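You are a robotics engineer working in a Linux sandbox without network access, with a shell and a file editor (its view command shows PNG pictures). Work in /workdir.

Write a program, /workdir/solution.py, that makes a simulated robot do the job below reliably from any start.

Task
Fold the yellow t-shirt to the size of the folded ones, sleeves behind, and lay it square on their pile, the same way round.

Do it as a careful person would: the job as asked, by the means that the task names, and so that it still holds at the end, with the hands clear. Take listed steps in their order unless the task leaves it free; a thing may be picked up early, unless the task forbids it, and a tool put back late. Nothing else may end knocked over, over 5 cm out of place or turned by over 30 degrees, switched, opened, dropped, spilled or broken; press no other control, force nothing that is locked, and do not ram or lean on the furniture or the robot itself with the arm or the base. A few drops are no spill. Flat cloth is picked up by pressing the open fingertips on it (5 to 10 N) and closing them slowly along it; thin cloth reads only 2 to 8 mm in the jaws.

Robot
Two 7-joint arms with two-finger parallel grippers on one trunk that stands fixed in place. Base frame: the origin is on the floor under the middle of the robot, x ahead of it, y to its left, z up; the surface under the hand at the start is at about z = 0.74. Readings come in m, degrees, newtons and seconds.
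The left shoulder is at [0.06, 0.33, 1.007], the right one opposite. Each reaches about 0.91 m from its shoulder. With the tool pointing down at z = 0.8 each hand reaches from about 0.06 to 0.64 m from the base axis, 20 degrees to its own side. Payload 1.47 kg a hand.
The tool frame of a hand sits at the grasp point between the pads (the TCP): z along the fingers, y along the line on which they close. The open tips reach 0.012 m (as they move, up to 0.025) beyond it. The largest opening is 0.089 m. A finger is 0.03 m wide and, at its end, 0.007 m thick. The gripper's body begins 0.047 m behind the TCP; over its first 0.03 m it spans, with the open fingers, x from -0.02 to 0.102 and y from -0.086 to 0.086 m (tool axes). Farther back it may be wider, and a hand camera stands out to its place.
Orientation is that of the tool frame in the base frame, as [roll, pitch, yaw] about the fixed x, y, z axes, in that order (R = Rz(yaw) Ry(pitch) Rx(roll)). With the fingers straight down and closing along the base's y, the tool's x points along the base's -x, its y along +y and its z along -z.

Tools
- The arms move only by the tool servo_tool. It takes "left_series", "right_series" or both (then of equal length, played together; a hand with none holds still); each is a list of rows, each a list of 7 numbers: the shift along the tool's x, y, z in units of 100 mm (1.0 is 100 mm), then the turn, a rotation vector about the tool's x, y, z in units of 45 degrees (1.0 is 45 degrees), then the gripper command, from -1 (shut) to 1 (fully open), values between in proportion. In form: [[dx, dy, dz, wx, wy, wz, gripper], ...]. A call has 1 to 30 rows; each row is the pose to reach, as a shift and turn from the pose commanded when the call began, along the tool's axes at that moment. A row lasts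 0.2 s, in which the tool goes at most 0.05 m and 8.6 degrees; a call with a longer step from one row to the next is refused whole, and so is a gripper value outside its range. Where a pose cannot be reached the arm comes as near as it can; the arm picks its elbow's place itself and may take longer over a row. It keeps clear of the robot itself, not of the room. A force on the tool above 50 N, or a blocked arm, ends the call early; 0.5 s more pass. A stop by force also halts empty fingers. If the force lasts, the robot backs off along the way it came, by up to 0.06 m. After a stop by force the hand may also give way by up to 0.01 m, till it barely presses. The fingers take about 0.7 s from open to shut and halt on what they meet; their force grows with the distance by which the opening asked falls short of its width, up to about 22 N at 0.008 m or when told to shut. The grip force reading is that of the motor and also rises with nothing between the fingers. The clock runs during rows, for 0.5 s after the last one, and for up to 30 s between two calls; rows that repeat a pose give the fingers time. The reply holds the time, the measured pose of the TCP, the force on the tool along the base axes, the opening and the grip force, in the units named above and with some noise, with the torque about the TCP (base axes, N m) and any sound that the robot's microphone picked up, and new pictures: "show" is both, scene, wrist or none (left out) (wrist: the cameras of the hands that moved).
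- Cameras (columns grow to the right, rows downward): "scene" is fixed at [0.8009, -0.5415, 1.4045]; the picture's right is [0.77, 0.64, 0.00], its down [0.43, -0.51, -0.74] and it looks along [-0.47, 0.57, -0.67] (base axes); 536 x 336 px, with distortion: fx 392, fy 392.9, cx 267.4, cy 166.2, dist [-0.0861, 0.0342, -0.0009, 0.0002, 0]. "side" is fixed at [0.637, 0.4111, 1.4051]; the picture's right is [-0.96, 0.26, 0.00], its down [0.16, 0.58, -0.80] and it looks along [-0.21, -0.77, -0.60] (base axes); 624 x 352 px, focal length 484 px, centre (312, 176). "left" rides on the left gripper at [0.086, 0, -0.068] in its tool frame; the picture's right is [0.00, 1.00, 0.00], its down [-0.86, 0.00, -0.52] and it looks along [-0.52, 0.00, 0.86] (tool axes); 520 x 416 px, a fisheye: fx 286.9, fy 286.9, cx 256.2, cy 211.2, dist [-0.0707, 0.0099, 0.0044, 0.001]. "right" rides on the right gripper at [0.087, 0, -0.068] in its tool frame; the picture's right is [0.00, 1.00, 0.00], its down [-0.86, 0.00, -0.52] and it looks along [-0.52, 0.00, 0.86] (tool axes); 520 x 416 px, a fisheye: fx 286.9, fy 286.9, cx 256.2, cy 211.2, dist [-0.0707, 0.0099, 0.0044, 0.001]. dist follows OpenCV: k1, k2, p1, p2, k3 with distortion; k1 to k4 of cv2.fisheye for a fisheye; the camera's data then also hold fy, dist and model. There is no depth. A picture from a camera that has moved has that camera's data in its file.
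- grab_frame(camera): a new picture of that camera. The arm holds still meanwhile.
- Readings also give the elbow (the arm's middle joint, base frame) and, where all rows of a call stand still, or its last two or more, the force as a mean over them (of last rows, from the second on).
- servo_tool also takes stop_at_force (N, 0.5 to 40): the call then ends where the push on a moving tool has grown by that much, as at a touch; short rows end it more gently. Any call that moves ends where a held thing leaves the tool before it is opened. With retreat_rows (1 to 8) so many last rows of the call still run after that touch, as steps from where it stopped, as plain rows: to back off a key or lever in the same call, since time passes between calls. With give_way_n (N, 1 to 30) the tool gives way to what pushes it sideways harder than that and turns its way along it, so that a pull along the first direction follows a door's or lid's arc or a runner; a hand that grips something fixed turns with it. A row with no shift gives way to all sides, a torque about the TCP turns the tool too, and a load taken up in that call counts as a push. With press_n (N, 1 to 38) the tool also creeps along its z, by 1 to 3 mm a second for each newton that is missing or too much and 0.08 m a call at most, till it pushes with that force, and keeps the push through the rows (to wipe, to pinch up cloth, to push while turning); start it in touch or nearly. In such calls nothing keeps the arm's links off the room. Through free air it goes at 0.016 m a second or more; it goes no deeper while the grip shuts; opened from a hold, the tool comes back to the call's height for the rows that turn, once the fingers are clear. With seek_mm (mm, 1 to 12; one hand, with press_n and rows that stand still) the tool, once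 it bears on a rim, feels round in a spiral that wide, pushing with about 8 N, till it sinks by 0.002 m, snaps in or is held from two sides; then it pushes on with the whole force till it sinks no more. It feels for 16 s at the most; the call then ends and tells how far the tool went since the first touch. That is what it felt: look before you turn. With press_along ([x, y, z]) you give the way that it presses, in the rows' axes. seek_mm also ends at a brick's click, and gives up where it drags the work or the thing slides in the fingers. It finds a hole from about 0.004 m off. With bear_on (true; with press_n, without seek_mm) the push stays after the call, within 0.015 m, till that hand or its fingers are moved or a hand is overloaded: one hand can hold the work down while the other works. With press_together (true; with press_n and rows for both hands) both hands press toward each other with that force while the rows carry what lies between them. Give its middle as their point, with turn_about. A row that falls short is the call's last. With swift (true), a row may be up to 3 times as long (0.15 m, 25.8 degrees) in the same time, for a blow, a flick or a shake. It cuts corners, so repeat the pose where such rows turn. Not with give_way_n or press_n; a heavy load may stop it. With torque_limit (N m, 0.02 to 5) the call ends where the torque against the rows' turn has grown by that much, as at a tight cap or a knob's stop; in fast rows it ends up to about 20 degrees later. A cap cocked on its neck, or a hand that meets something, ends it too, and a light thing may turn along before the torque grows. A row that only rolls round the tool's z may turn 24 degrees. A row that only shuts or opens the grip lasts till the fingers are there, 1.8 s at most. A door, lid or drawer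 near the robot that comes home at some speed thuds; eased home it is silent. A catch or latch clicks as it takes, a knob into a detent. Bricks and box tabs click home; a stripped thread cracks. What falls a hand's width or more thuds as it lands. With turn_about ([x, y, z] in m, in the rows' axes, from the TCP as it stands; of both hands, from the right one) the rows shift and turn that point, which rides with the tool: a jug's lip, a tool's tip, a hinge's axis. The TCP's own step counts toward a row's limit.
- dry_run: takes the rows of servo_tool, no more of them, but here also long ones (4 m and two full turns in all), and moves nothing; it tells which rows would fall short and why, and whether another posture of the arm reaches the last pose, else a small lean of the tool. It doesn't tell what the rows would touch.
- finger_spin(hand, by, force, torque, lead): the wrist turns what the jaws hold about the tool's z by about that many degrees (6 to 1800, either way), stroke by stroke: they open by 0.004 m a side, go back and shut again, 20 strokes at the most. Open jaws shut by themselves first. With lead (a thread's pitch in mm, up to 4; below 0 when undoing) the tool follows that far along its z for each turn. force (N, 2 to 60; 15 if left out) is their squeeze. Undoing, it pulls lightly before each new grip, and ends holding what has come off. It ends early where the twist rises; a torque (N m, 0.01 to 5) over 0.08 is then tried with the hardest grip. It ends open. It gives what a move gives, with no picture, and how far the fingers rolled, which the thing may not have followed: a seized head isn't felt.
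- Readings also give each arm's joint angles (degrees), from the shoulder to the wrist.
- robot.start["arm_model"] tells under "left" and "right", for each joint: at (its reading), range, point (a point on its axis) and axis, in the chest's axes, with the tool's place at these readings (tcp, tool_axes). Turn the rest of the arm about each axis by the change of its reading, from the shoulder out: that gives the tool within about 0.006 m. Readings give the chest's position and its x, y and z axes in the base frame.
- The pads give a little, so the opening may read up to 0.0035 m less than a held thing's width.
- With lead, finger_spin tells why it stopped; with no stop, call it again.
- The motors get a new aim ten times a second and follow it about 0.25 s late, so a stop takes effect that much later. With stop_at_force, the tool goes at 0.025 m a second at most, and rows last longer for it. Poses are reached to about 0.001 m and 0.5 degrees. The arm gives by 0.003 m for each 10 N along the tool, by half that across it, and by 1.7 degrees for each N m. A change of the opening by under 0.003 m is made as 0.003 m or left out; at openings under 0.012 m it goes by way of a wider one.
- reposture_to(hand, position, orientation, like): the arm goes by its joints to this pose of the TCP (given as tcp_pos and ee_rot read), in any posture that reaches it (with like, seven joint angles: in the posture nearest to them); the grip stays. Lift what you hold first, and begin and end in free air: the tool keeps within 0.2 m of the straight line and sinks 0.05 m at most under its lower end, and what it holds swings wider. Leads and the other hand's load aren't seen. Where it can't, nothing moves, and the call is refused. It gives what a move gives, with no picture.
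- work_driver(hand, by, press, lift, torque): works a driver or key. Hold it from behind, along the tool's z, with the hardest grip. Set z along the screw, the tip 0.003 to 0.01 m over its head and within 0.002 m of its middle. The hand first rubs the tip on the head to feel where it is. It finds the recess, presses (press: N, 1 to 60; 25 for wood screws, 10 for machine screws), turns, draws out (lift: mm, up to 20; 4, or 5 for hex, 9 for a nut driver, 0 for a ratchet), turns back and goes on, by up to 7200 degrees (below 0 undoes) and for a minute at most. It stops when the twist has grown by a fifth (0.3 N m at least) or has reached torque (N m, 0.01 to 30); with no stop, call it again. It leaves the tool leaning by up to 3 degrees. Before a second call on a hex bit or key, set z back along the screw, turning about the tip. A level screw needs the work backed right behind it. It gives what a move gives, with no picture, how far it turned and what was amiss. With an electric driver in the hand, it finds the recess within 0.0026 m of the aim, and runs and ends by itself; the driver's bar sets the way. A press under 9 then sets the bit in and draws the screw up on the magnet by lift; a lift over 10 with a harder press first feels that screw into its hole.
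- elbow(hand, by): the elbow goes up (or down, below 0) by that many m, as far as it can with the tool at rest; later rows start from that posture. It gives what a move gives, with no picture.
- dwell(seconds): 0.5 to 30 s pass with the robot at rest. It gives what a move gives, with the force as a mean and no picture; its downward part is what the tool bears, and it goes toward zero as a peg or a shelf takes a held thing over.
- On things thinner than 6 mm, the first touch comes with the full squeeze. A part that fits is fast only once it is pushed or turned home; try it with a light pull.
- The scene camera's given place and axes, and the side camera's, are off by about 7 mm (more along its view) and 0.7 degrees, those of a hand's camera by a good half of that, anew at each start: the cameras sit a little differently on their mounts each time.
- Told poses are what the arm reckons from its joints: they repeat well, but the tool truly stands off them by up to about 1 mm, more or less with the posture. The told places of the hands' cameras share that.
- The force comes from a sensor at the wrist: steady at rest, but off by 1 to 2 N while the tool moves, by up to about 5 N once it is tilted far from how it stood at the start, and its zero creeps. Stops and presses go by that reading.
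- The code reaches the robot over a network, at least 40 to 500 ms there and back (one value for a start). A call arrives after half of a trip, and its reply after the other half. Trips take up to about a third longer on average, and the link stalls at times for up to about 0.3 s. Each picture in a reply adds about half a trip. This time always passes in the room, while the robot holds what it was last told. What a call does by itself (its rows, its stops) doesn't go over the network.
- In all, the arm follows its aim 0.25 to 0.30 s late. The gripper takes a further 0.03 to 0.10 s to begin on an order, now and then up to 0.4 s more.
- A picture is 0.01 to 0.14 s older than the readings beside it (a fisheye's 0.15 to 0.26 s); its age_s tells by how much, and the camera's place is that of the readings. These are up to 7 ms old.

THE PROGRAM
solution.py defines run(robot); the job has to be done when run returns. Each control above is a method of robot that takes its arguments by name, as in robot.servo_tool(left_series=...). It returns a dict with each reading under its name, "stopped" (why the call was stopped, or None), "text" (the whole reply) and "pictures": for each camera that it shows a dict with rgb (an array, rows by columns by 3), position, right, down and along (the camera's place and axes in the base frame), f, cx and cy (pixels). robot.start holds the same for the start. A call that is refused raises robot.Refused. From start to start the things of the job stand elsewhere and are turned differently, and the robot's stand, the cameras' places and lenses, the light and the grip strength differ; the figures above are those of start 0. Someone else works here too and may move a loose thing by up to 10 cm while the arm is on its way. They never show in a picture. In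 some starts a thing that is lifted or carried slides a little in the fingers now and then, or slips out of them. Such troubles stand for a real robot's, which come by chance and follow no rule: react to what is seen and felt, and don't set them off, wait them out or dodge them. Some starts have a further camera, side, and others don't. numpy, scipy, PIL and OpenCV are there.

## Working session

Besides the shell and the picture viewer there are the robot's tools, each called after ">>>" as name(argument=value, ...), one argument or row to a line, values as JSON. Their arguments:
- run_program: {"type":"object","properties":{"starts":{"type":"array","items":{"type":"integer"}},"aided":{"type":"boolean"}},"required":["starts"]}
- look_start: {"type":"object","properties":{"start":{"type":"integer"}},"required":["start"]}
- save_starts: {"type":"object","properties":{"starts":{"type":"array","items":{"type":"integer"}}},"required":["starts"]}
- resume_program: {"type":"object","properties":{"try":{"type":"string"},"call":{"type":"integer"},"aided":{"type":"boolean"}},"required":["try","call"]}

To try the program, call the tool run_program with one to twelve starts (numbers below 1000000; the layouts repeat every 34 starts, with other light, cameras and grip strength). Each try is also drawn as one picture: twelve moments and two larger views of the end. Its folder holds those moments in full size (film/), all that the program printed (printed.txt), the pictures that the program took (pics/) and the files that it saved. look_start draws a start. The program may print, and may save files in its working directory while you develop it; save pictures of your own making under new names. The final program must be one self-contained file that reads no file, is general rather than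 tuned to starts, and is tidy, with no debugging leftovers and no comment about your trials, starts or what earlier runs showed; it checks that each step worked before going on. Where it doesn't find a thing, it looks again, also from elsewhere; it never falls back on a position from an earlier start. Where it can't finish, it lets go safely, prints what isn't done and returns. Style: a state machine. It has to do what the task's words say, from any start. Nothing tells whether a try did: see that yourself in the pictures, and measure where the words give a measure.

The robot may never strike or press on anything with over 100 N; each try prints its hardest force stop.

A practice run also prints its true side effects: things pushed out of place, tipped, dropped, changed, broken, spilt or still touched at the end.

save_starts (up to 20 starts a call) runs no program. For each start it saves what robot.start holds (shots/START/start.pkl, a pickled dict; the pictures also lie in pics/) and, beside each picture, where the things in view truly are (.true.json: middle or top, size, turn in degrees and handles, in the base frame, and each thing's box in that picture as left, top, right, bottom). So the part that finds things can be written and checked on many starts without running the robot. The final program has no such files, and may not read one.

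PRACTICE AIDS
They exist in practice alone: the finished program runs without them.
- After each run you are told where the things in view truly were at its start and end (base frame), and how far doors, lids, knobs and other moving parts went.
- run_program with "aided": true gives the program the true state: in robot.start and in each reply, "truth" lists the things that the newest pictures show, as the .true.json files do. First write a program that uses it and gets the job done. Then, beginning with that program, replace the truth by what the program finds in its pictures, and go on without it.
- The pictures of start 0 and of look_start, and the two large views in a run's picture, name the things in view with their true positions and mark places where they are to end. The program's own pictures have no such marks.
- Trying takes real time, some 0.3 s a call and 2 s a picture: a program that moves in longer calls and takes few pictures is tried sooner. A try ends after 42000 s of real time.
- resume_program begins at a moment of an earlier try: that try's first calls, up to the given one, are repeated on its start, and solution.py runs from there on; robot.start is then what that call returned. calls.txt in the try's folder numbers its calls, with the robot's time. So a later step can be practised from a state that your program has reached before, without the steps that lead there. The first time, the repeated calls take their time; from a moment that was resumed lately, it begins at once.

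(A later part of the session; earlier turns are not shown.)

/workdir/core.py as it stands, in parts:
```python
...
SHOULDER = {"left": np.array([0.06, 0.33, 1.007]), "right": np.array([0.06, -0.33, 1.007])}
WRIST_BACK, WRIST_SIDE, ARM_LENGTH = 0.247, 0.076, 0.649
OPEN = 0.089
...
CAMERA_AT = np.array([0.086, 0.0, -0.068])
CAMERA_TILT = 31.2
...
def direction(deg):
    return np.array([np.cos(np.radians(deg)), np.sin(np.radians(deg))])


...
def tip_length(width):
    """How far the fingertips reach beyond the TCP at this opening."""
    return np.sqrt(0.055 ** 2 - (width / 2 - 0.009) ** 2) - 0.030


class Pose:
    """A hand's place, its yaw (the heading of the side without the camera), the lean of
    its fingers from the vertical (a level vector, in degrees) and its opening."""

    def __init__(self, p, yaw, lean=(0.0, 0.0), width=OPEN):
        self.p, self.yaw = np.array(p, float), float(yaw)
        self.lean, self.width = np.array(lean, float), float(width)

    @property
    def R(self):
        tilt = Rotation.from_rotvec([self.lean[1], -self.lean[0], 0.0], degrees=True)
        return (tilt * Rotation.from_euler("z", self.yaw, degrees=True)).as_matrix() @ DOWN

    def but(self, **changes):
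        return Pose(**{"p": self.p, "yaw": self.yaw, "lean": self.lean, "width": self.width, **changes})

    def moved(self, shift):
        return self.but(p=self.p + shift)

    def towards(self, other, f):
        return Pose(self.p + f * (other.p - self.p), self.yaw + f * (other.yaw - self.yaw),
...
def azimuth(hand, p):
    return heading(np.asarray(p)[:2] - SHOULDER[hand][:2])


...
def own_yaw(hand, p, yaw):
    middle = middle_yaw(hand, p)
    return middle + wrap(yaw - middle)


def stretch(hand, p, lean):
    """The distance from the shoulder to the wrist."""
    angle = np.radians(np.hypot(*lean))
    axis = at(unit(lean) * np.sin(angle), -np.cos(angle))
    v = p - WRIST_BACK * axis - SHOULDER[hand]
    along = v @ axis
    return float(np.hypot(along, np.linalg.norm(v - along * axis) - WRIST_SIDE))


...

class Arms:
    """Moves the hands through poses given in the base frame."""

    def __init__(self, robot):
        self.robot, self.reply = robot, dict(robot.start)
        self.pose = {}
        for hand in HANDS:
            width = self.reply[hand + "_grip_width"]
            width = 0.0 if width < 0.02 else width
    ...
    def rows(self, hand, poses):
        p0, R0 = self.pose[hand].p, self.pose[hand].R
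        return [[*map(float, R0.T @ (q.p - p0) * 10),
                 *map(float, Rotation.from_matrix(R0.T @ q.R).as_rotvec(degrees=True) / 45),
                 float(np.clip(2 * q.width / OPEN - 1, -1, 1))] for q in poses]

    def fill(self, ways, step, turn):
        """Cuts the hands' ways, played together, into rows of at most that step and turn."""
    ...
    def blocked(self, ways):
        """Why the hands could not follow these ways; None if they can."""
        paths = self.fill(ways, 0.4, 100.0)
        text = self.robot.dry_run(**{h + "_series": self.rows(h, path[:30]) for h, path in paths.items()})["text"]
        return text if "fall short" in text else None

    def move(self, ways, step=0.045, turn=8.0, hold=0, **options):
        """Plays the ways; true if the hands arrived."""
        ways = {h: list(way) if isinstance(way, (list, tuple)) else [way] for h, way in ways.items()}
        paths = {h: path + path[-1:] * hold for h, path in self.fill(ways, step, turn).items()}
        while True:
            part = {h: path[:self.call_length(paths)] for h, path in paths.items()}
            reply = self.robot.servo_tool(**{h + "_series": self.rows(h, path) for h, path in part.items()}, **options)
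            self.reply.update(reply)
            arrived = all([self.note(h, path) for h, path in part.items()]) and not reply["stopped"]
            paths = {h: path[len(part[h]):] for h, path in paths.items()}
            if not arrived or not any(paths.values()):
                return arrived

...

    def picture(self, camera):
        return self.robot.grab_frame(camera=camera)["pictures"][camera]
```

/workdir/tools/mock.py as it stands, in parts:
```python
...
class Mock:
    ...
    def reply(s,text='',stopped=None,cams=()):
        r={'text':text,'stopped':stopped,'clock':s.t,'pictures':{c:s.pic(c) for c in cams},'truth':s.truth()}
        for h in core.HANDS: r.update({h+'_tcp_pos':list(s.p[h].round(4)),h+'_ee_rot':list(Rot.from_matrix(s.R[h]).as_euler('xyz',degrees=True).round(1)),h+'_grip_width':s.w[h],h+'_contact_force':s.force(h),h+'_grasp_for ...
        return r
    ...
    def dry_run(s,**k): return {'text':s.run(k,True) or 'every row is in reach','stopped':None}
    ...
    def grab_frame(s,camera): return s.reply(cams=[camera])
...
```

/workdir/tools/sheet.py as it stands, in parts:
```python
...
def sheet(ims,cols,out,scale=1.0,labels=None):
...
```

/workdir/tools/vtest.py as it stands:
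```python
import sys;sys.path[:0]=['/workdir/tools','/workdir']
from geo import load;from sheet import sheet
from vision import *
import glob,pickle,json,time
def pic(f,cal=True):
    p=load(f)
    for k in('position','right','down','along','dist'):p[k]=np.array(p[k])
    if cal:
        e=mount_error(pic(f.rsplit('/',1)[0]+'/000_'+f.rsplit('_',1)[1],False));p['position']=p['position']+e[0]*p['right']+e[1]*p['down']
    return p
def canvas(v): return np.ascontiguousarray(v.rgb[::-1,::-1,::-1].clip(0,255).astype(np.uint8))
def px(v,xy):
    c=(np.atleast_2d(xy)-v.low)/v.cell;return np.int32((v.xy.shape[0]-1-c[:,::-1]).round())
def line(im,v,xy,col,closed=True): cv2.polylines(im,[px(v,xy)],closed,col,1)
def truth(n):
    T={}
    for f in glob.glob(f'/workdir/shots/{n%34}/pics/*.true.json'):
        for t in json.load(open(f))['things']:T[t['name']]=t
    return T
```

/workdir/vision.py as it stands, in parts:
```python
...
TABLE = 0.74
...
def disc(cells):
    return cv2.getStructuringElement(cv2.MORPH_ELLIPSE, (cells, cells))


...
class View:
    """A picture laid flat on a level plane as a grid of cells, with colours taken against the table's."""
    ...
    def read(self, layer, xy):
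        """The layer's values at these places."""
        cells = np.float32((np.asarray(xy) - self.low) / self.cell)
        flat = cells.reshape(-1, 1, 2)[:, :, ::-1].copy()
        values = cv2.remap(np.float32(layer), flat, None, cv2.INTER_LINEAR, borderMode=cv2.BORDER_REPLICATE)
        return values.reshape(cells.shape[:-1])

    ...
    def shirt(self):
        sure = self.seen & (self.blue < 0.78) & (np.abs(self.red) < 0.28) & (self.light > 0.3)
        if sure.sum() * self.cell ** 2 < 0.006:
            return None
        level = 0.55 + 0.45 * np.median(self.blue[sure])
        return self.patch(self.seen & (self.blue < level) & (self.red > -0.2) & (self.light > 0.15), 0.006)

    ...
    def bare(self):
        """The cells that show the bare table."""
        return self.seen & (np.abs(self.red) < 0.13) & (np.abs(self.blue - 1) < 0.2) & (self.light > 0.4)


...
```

View /tmp/a.png

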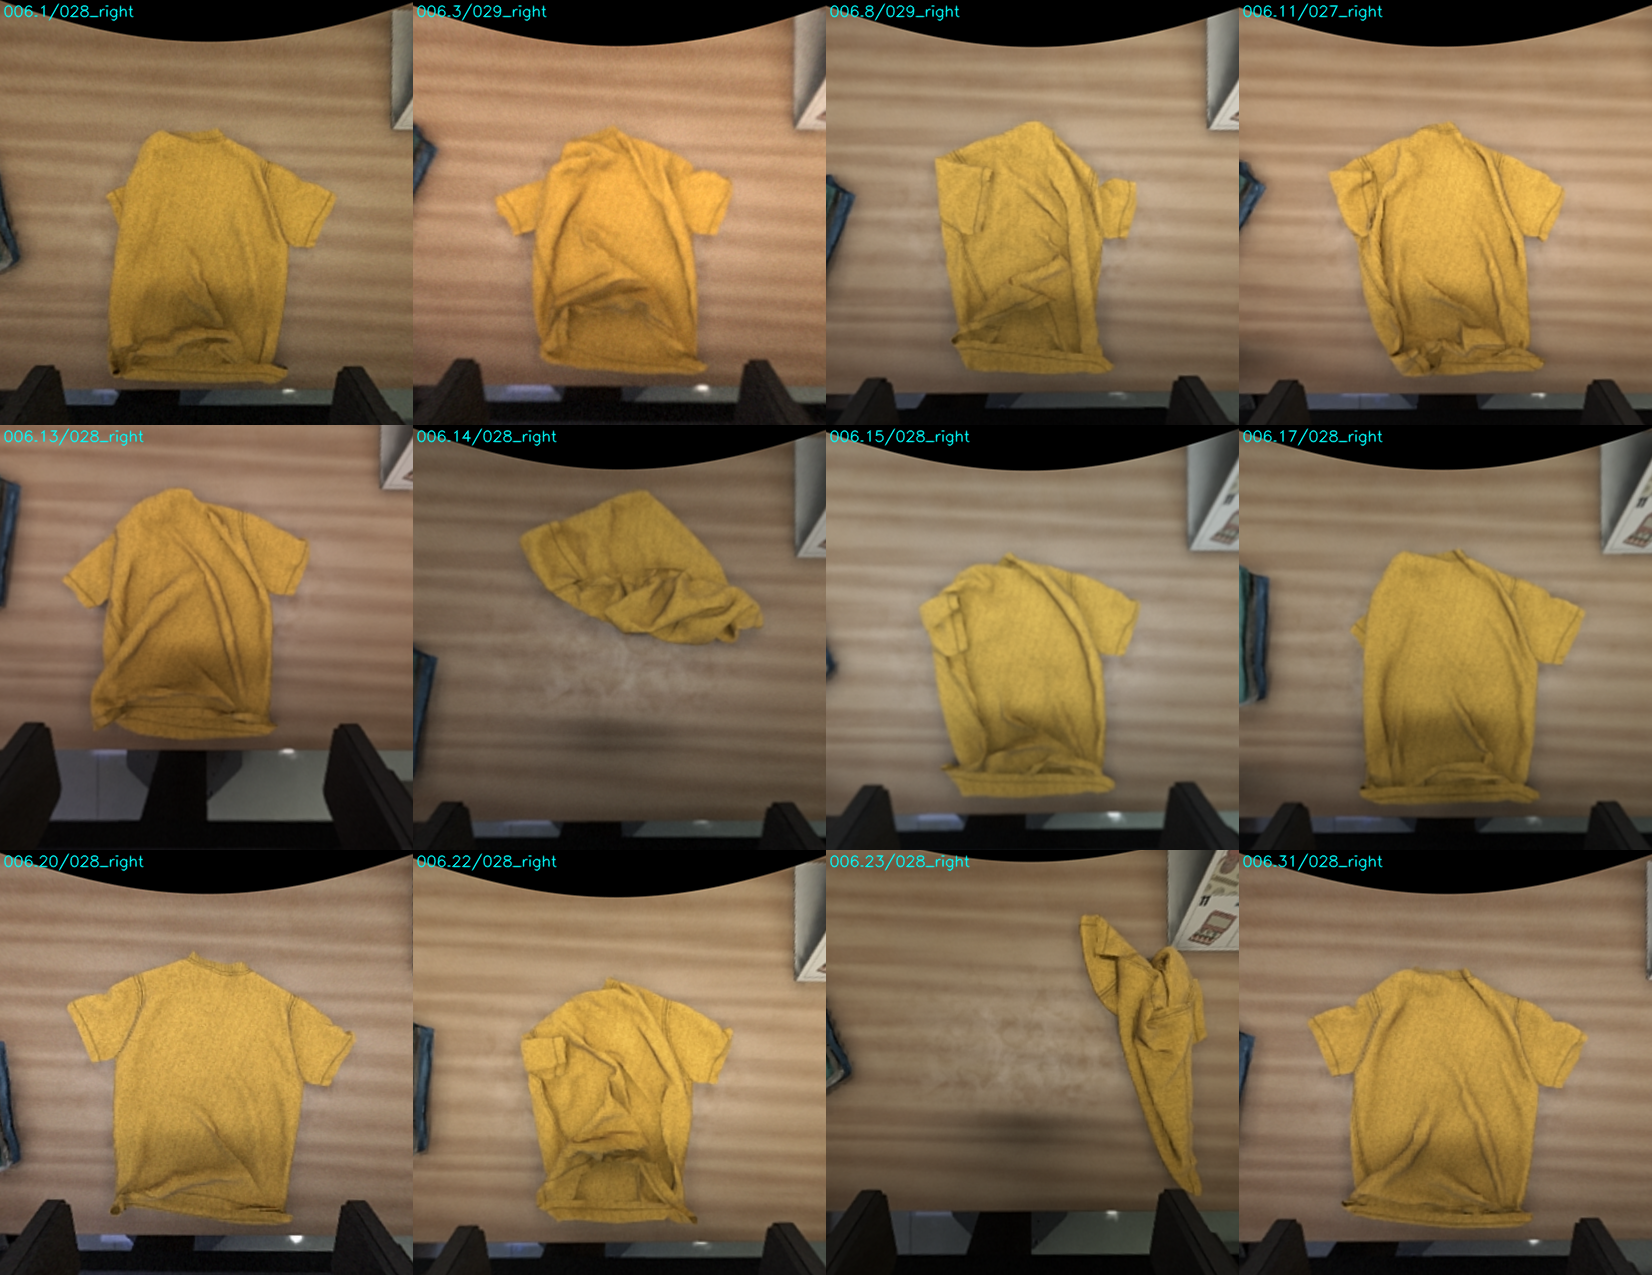

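View /tmp/b.png

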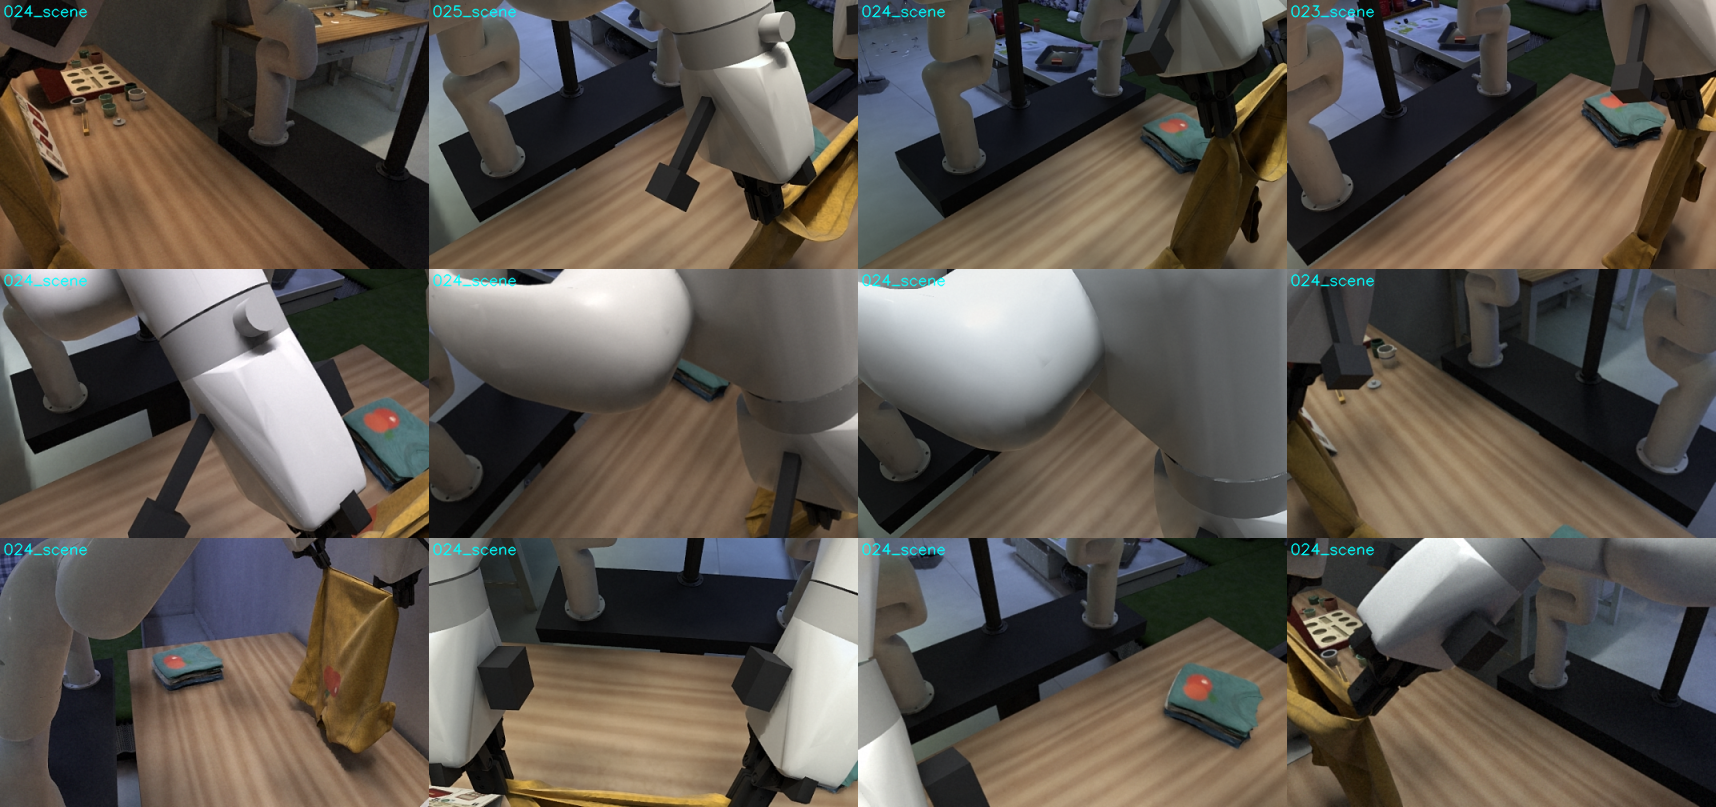

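```bash
cd /workdir; for s in 14 23 3; do echo == $s; sed -n '17,28p' runs/006_start$s/log.txt | cut -c1-330; done; grep -h "dry:" runs/006_*/log.txt | cut -c1-330 | head; cat tools/geo.py; grep -h "" runs/006_start20/printed.txt | head -20
```

```text
== 14
#13 pic right
[[0.553, -0.2, 0.742], [0.591, 0.036, 0.742], [0.4, 0.116, 0.758], [0.308, -0.192, 0.749]] [0.323, 0.052, 0.76] 0.64
plan 0.0 {'left': ([0.581, 0.029], 216, 270), 'right': ([0.546, -0.19], -234, -270)}
#15 [35.8|1017] l(0.580,0.030,0.865) w34.6 F(0.1,0.2,-0.1) r(0.546,-0.188,0.866) w34.6 F(-0.2,0.2,0.0)
#16 [37.6|1038] l(0.581,0.028,0.767) w35.0 F(-0.5,0.3,2.8) r(0.545,-0.190,0.767) w34.6 F(-0.3,-0.2,3.3)
#17 [43.4|1230] l(0.582,0.028,0.767) w2.7 F(-0.1,-0.1,3.8) r(0.546,-0.189,0.767) w4.2 F(0.7,0.7,3.2)
#18 [47.5|1351] l(0.719,0.029,1.177) w1.5 F(0.0,0.0,-0.4) r(0.721,-0.173,1.177) w3.4 F(-0.1,-0.2,-0.4)
#19 [49.7|1410] l(0.719,0.055,1.178) w1.5 F(0.3,-1.7,-0.4) r(0.720,-0.197,1.178) w3.4 F(-0.1,1.2,-0.3) stopped in row 2 (right hand): the force on the tool changed by as much as was asked; the commanded pose now lies on the row's line, as far along as the tool got
taut 0.252
#20 [53.2|1479] l(0.532,0.051,1.008) w0.0 F(0.3,0.1,-0.1) r(0.534,-0.192,1.008) w3.4 F(-0.3,0.1,-0.3) stopped in row 12 (left hand): the held thing left the tool; the commanded pose is now the measured one
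#21 [55.7|1516] l(0.532,0.071,1.128) w39.9 F(-0.1,0.2,0.2) r(0.533,-0.212,1.129) w39.5 F(-0.3,-0.2,0.3)
#22 [57.8|1521] l(0.330,0.360,1.119) w88.9 F(0.3,0.0,-0.3) r(0.411,-0.069,1.147) w88.9 F(0.1,-0.4,-0.1)
== 23
#13 pic right
[[0.599, -0.217, 0.742], [0.626, 0.029, 0.745], [0.442, 0.107, 0.764], [0.358, -0.201, 0.754]] [0.37, 0.033, 0.758] 0.63
plan 0.0 {'left': ([0.617, 0.021], 219, 270), 'right': ([0.591, -0.208], -231, -270)}
#15 [32.0|988] l(0.619,0.023,0.867) w29.6 F(0.3,0.4,2.6) r(0.592,-0.207,0.867) w29.6 F(0.2,0.7,1.5)
#16 [33.6|1009] l(0.619,0.023,0.767) w29.6 F(-0.5,0.5,6.2) r(0.591,-0.209,0.767) w29.6 F(-1.1,-0.3,7.0)
#17 [39.3|1183] l(0.619,0.024,0.767) w2.3 F(-0.6,0.6,4.7) r(0.592,-0.208,0.768) w4.1 F(0.3,0.4,6.0)
#18 [42.0|1254] l(0.746,0.026,1.127) w0.0 F(0.3,1.4,0.4) r(0.741,-0.189,1.126) w4.1 F(0.3,0.0,-0.8) stopped in row 11 (left hand): the held thing left the tool; the commanded pose is now the measured one
#19 [49.8|1414] l(0.770,0.190,1.180) w0.0 F(0.2,1.5,0.3) r(0.770,-0.350,1.180) w4.1 F(-0.4,0.1,-0.8)
taut 0.54
#20 [54.2|1500] l(0.320,0.185,0.780) w0.0 F(0.0,0.5,0.7) r(0.320,-0.345,0.778) w4.1 F(0.0,0.1,0.4)
#21 [56.5|1527] l(0.320,0.206,0.900) w40.0 F(-0.1,0.2,0.4) r(0.321,-0.365,0.899) w40.0 F(-0.3,0.3,-0.2)
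#22 [59.0|1532] l(0.332,0.359,1.120) w88.7 F(-0.3,0.3,0.5) r(0.461,-0.082,1.147) w88.7 F(-0.6,0.0,0.3)
== 3
#13 pic right
[[0.551, -0.209, 0.742], [0.58, 0.043, 0.742], [0.395, 0.112, 0.765], [0.314, -0.185, 0.748]] [0.315, 0.049, 0.755] 0.64
plan 0.0 {'left': ([0.571, 0.036], 218, 270), 'right': ([0.544, -0.2], -232, -270)}
#15 [35.8|1076] l(0.569,0.039,0.862) w35.7 F(0.0,0.1,0.3) r(0.544,-0.199,0.865) w35.0 F(0.0,0.0,-0.1)
#16 [37.8|1097] l(0.571,0.035,0.768) w36.1 F(-0.4,0.2,6.4) r(0.544,-0.200,0.767) w35.0 F(-0.2,-0.5,3.3)
#17 [40.0|1169] l(0.571,0.035,0.767) w1.5 F(-0.3,0.5,5.0) r(0.545,-0.199,0.767) w3.0 F(0.1,0.5,3.3)
#18 [43.3|1328] l(0.720,0.037,1.179) w1.5 F(0.4,-0.1,-0.3) r(0.720,-0.179,1.180) w3.0 F(0.2,-0.1,-0.2)
#19 [45.9|1447] l(0.720,0.068,1.180) w1.5 F(0.0,-1.7,-0.2) r(0.720,-0.210,1.180) w3.0 F(-0.1,1.6,-0.2) stopped in row 3 (right hand): the force on the tool changed by as much as was asked; the commanded pose now lies on the row's line, as far along as the tool got
taut 0.278
#20 [51.6|1557] l(0.268,0.062,0.782) w1.5 F(0.7,-1.2,0.5) r(0.270,-0.206,0.782) w3.0 F(0.1,1.1,0.1)
#21 [54.1|1587] l(0.268,0.082,0.902) w39.5 F(0.2,0.3,0.0) r(0.270,-0.226,0.901) w40.3 F(0.2,0.1,-0.1)
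#22 [56.2|1594] l(0.331,0.358,1.122) w88.9 F(0.3,0.3,0.0) r(0.411,-0.069,1.148) w88.9 F(0.1,0.0,0.0)
import numpy as np,cv2,json,pickle
def project(p,P):
    P=np.asarray(P,float); d=P-np.asarray(p['position'])
    x=d@np.asarray(p['right']);y=d@np.asarray(p['down']);z=d@np.asarray(p['along'])
    f=p['f'];fy=p.get('fy',f);m=p.get('model')
    if m=='fisheye':
        r=np.hypot(x,y)+1e-12;t=np.arctan2(r,z);k=p['dist'];t2=t*t
        td=t*(1+t2*(k[0]+t2*(k[1]+t2*(k[2]+t2*k[3]))))
        u=x/r*td;v=y/r*td;ok=t<1.25
    else:
        ok=z>0.02;z=np.where(ok,z,1);u=x/z;v=y/z
        ok&=(u*u+v*v<1.2)
        if m=='radial':
            k=p['dist'];r2=u*u+v*v;g=1+r2*(k[0]+r2*(k[1]+r2*k[4]))
            u,v=u*g+2*k[2]*u*v+k[3]*(r2+2*u*u),v*g+k[2]*(r2+2*v*v)+2*k[3]*u*v
    return np.stack([np.where(ok,f*u+p['cx'],-99),np.where(ok,fy*v+p['cy'],-99)],-1)
def top(p,z=0.74,x0=0.15,x1=0.95,y0=-0.75,y1=0.6,res=0.002):
    xs=np.arange(x1,x0,-res);ys=np.arange(y1,y0,-res)
    X,Y=np.meshgrid(xs,ys,indexing='ij')
    uv=project(p,np.stack([X,Y,np.full_like(X,z)],-1)).astype(np.float32)
    return cv2.remap(p['rgb'],uv[...,0],uv[...,1],cv2.INTER_CUBIC)
def load(png):
    p=json.load(open(png[:-4]+'.json'));p['rgb']=cv2.imread(png)[...,::-1].copy();return p
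```

```bash
cd /workdir; cp core.py /tmp/core_old.py; python3 - <<'E'
s=open('core.py').read()
a=s.index('def stretch(');b=s.index('class Arms')
new='''def stretch(hand, pose):
    """The distance from the shoulder to the wrist."""
    axis = pose.R[:, 2]
    v = pose.p - WRIST_BACK * axis - SHOULDER[hand]
    along = v @ axis
    return float(np.hypot(along, np.linalg.norm(v - along * axis) - WRIST_SIDE))


def camera_pose(hand, eye, yaw, tilt):
    """The pose that puts the hand's camera at `eye`, looking `tilt` degrees towards `yaw`."""
    pose = Pose(eye, own_yaw(hand, eye, yaw), direction(yaw) * (tilt - CAMERA_TILT))
    return pose.moved(-pose.R @ CAMERA_AT)


def fingers_at(tip, yaw, lean, width, finger=0):
    """The pose with the lowest point of the fingertips at the height of `tip`, and over it
    the middle between them, or the pad of the finger on the tool's +y or -y side."""
    pose = Pose((0, 0, 0), yaw, lean, width)
    R, reach = pose.R, tip_length(width)
    p = tip - R @ np.array([0.0, finger * width / 2, reach])
    p[2] = tip[2] - R[2, 2] * reach + 0.013 * abs(R[2, 0]) + (width / 2 + 0.006) * abs(R[2, 1])
    return pose.but(p=p)


def reaching(hand, tip, yaw, lean=(0.0, 0.0), width=0.0, way=None, most=80):
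    """The fingertips at `tip`, leaned as little more (along `way`, else to or from the shoulder)
    as the arm's range needs; None if there is no such lean."""
    out = direction(azimuth(hand, tip))
    way = out if way is None else way * np.sign(way @ out)
    if stretch(hand, fingers_at(tip, yaw, lean, width)) < ARM_RANGE[0]:
        way = -way
    for angle in range(0, 110, 2):
        pose = fingers_at(tip, yaw, np.add(lean, way * angle), width)
        if ARM_RANGE[0] <= stretch(hand, pose) <= ARM_RANGE[1] and np.hypot(*pose.lean) <= most:
            return pose
    return None


'''
s=s[:a]+new+s[b:]
s=s.replace("WRIST_BACK, WRIST_SIDE, ARM_LENGTH = 0.247, 0.076, 0.649","WRIST_BACK, WRIST_SIDE, ARM_RANGE = 0.247, 0.076, (0.165, 0.634)")
s=s.replace('''    def but(self''','''    @property
    def tip(self):
        return self.p + self.R[:, 2] * tip_length(self.width)

    def but(self''')
s=s.replace('''        """Why the hands could not follow these ways; None if they can."""
        paths = self.fill(ways, 0.4, 100.0)
        text = self.robot.dry_run(**{h + "_series": self.rows(h, path[:30]) for h, path in paths.items()})["text"]
        return text if "fall short" in text else None
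''','''        """Whether the hands could not follow these ways."""
        if any(pose is None for way in ways.values() for pose in way):
            return True
        paths = self.fill(ways, 0.4, 100.0)
        return "fall short" in self.robot.dry_run(**{h + "_series": self.rows(h, path[:30]) for h, path in paths.items()})["text"]
''')
s=s.replace('''            self.reply.update(reply)
            arrived''','''            self.reply.update({"pictures": {}, **reply})
            arrived''')
s=s.replace('''

    def picture(self, camera):
        return self.robot.grab_frame(camera=camera)["pictures"][camera]''','')
open('core.py','w').write(s)
E
cat >> vision.py <<'E'


class Table:
    """The table's near edge and the room on it, from pictures that together show the whole of it."""

    def __init__(self, pictures):
        views = [View(picture, TABLE, (0.6, 0.0), 0.8, 0.004) for picture in pictures]
        shirts = [shirt for shirt in (view.shirt() for view in views) if shirt]
        self.shirt = max(shirts, key=lambda shirt: shirt.area).centre if shirts else None
        free = np.any([view.bare() for view in views] + [shirt.depth_map > -0.015 for shirt in shirts], axis=0)
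        free = cv2.morphologyEx(np.uint8(free), cv2.MORPH_CLOSE, disc(3))
        self.view, x, y = views[0], views[0].xy[:, 0, 0], views[0].xy[0, :, 1]
        seen = np.any([view.seen for view in views], axis=0)[:, np.abs(y) < 0.25]
        off = free[:, np.abs(y) < 0.25].sum(axis=1) <= 0.5 * seen.sum(axis=1)
        self.edge = x[off & (x < 0.5)].max()
        free[x < self.edge + 0.015] = 1
        self.room_map = cv2.distanceTransform(free, cv2.DIST_L2, 5) * self.view.cell

    def room(self, xy):
        """How far the worst of these places is from anything that stands on the table."""
        return float(self.view.read(self.room_map, xy).min())
E
cat > /tmp/t3.py <<'E'
import sys;sys.path.insert(0,'/workdir/tools')
from vtest import *
ims=[];lab=[]
for n in (1,3,8,11,13,14,15,17,20,22,23,31):
    d=f'/workdir/runs/006_start{n}/pics/'
    f=sorted(glob.glob(d+'*_left.png'))[1]
    P=[pic(f),pic(f.replace('left','right'))]
    T=Table(P);v=T.view;v2=View(P[1],TABLE,(0.6,0),.8,.004)
    im=canvas(v);im[:,200:]=canvas(v2)[:,200:]
    r=T.room_map[::-1,::-1];im[(r>0)&(r<.006)]=(255,0,0);im[abs(r-.07)<.003]=(0,255,0)
    line(im,v,[[T.edge,-.8],[T.edge,.8]],(0,0,255));ims.append(im[90:330]);lab.append(f'{n} {T.edge:.3f}')
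sheet(ims,4,'/tmp/a.png',1.05,lab)
E
python3 /tmp/t3.py
```

```text
(no output)
```

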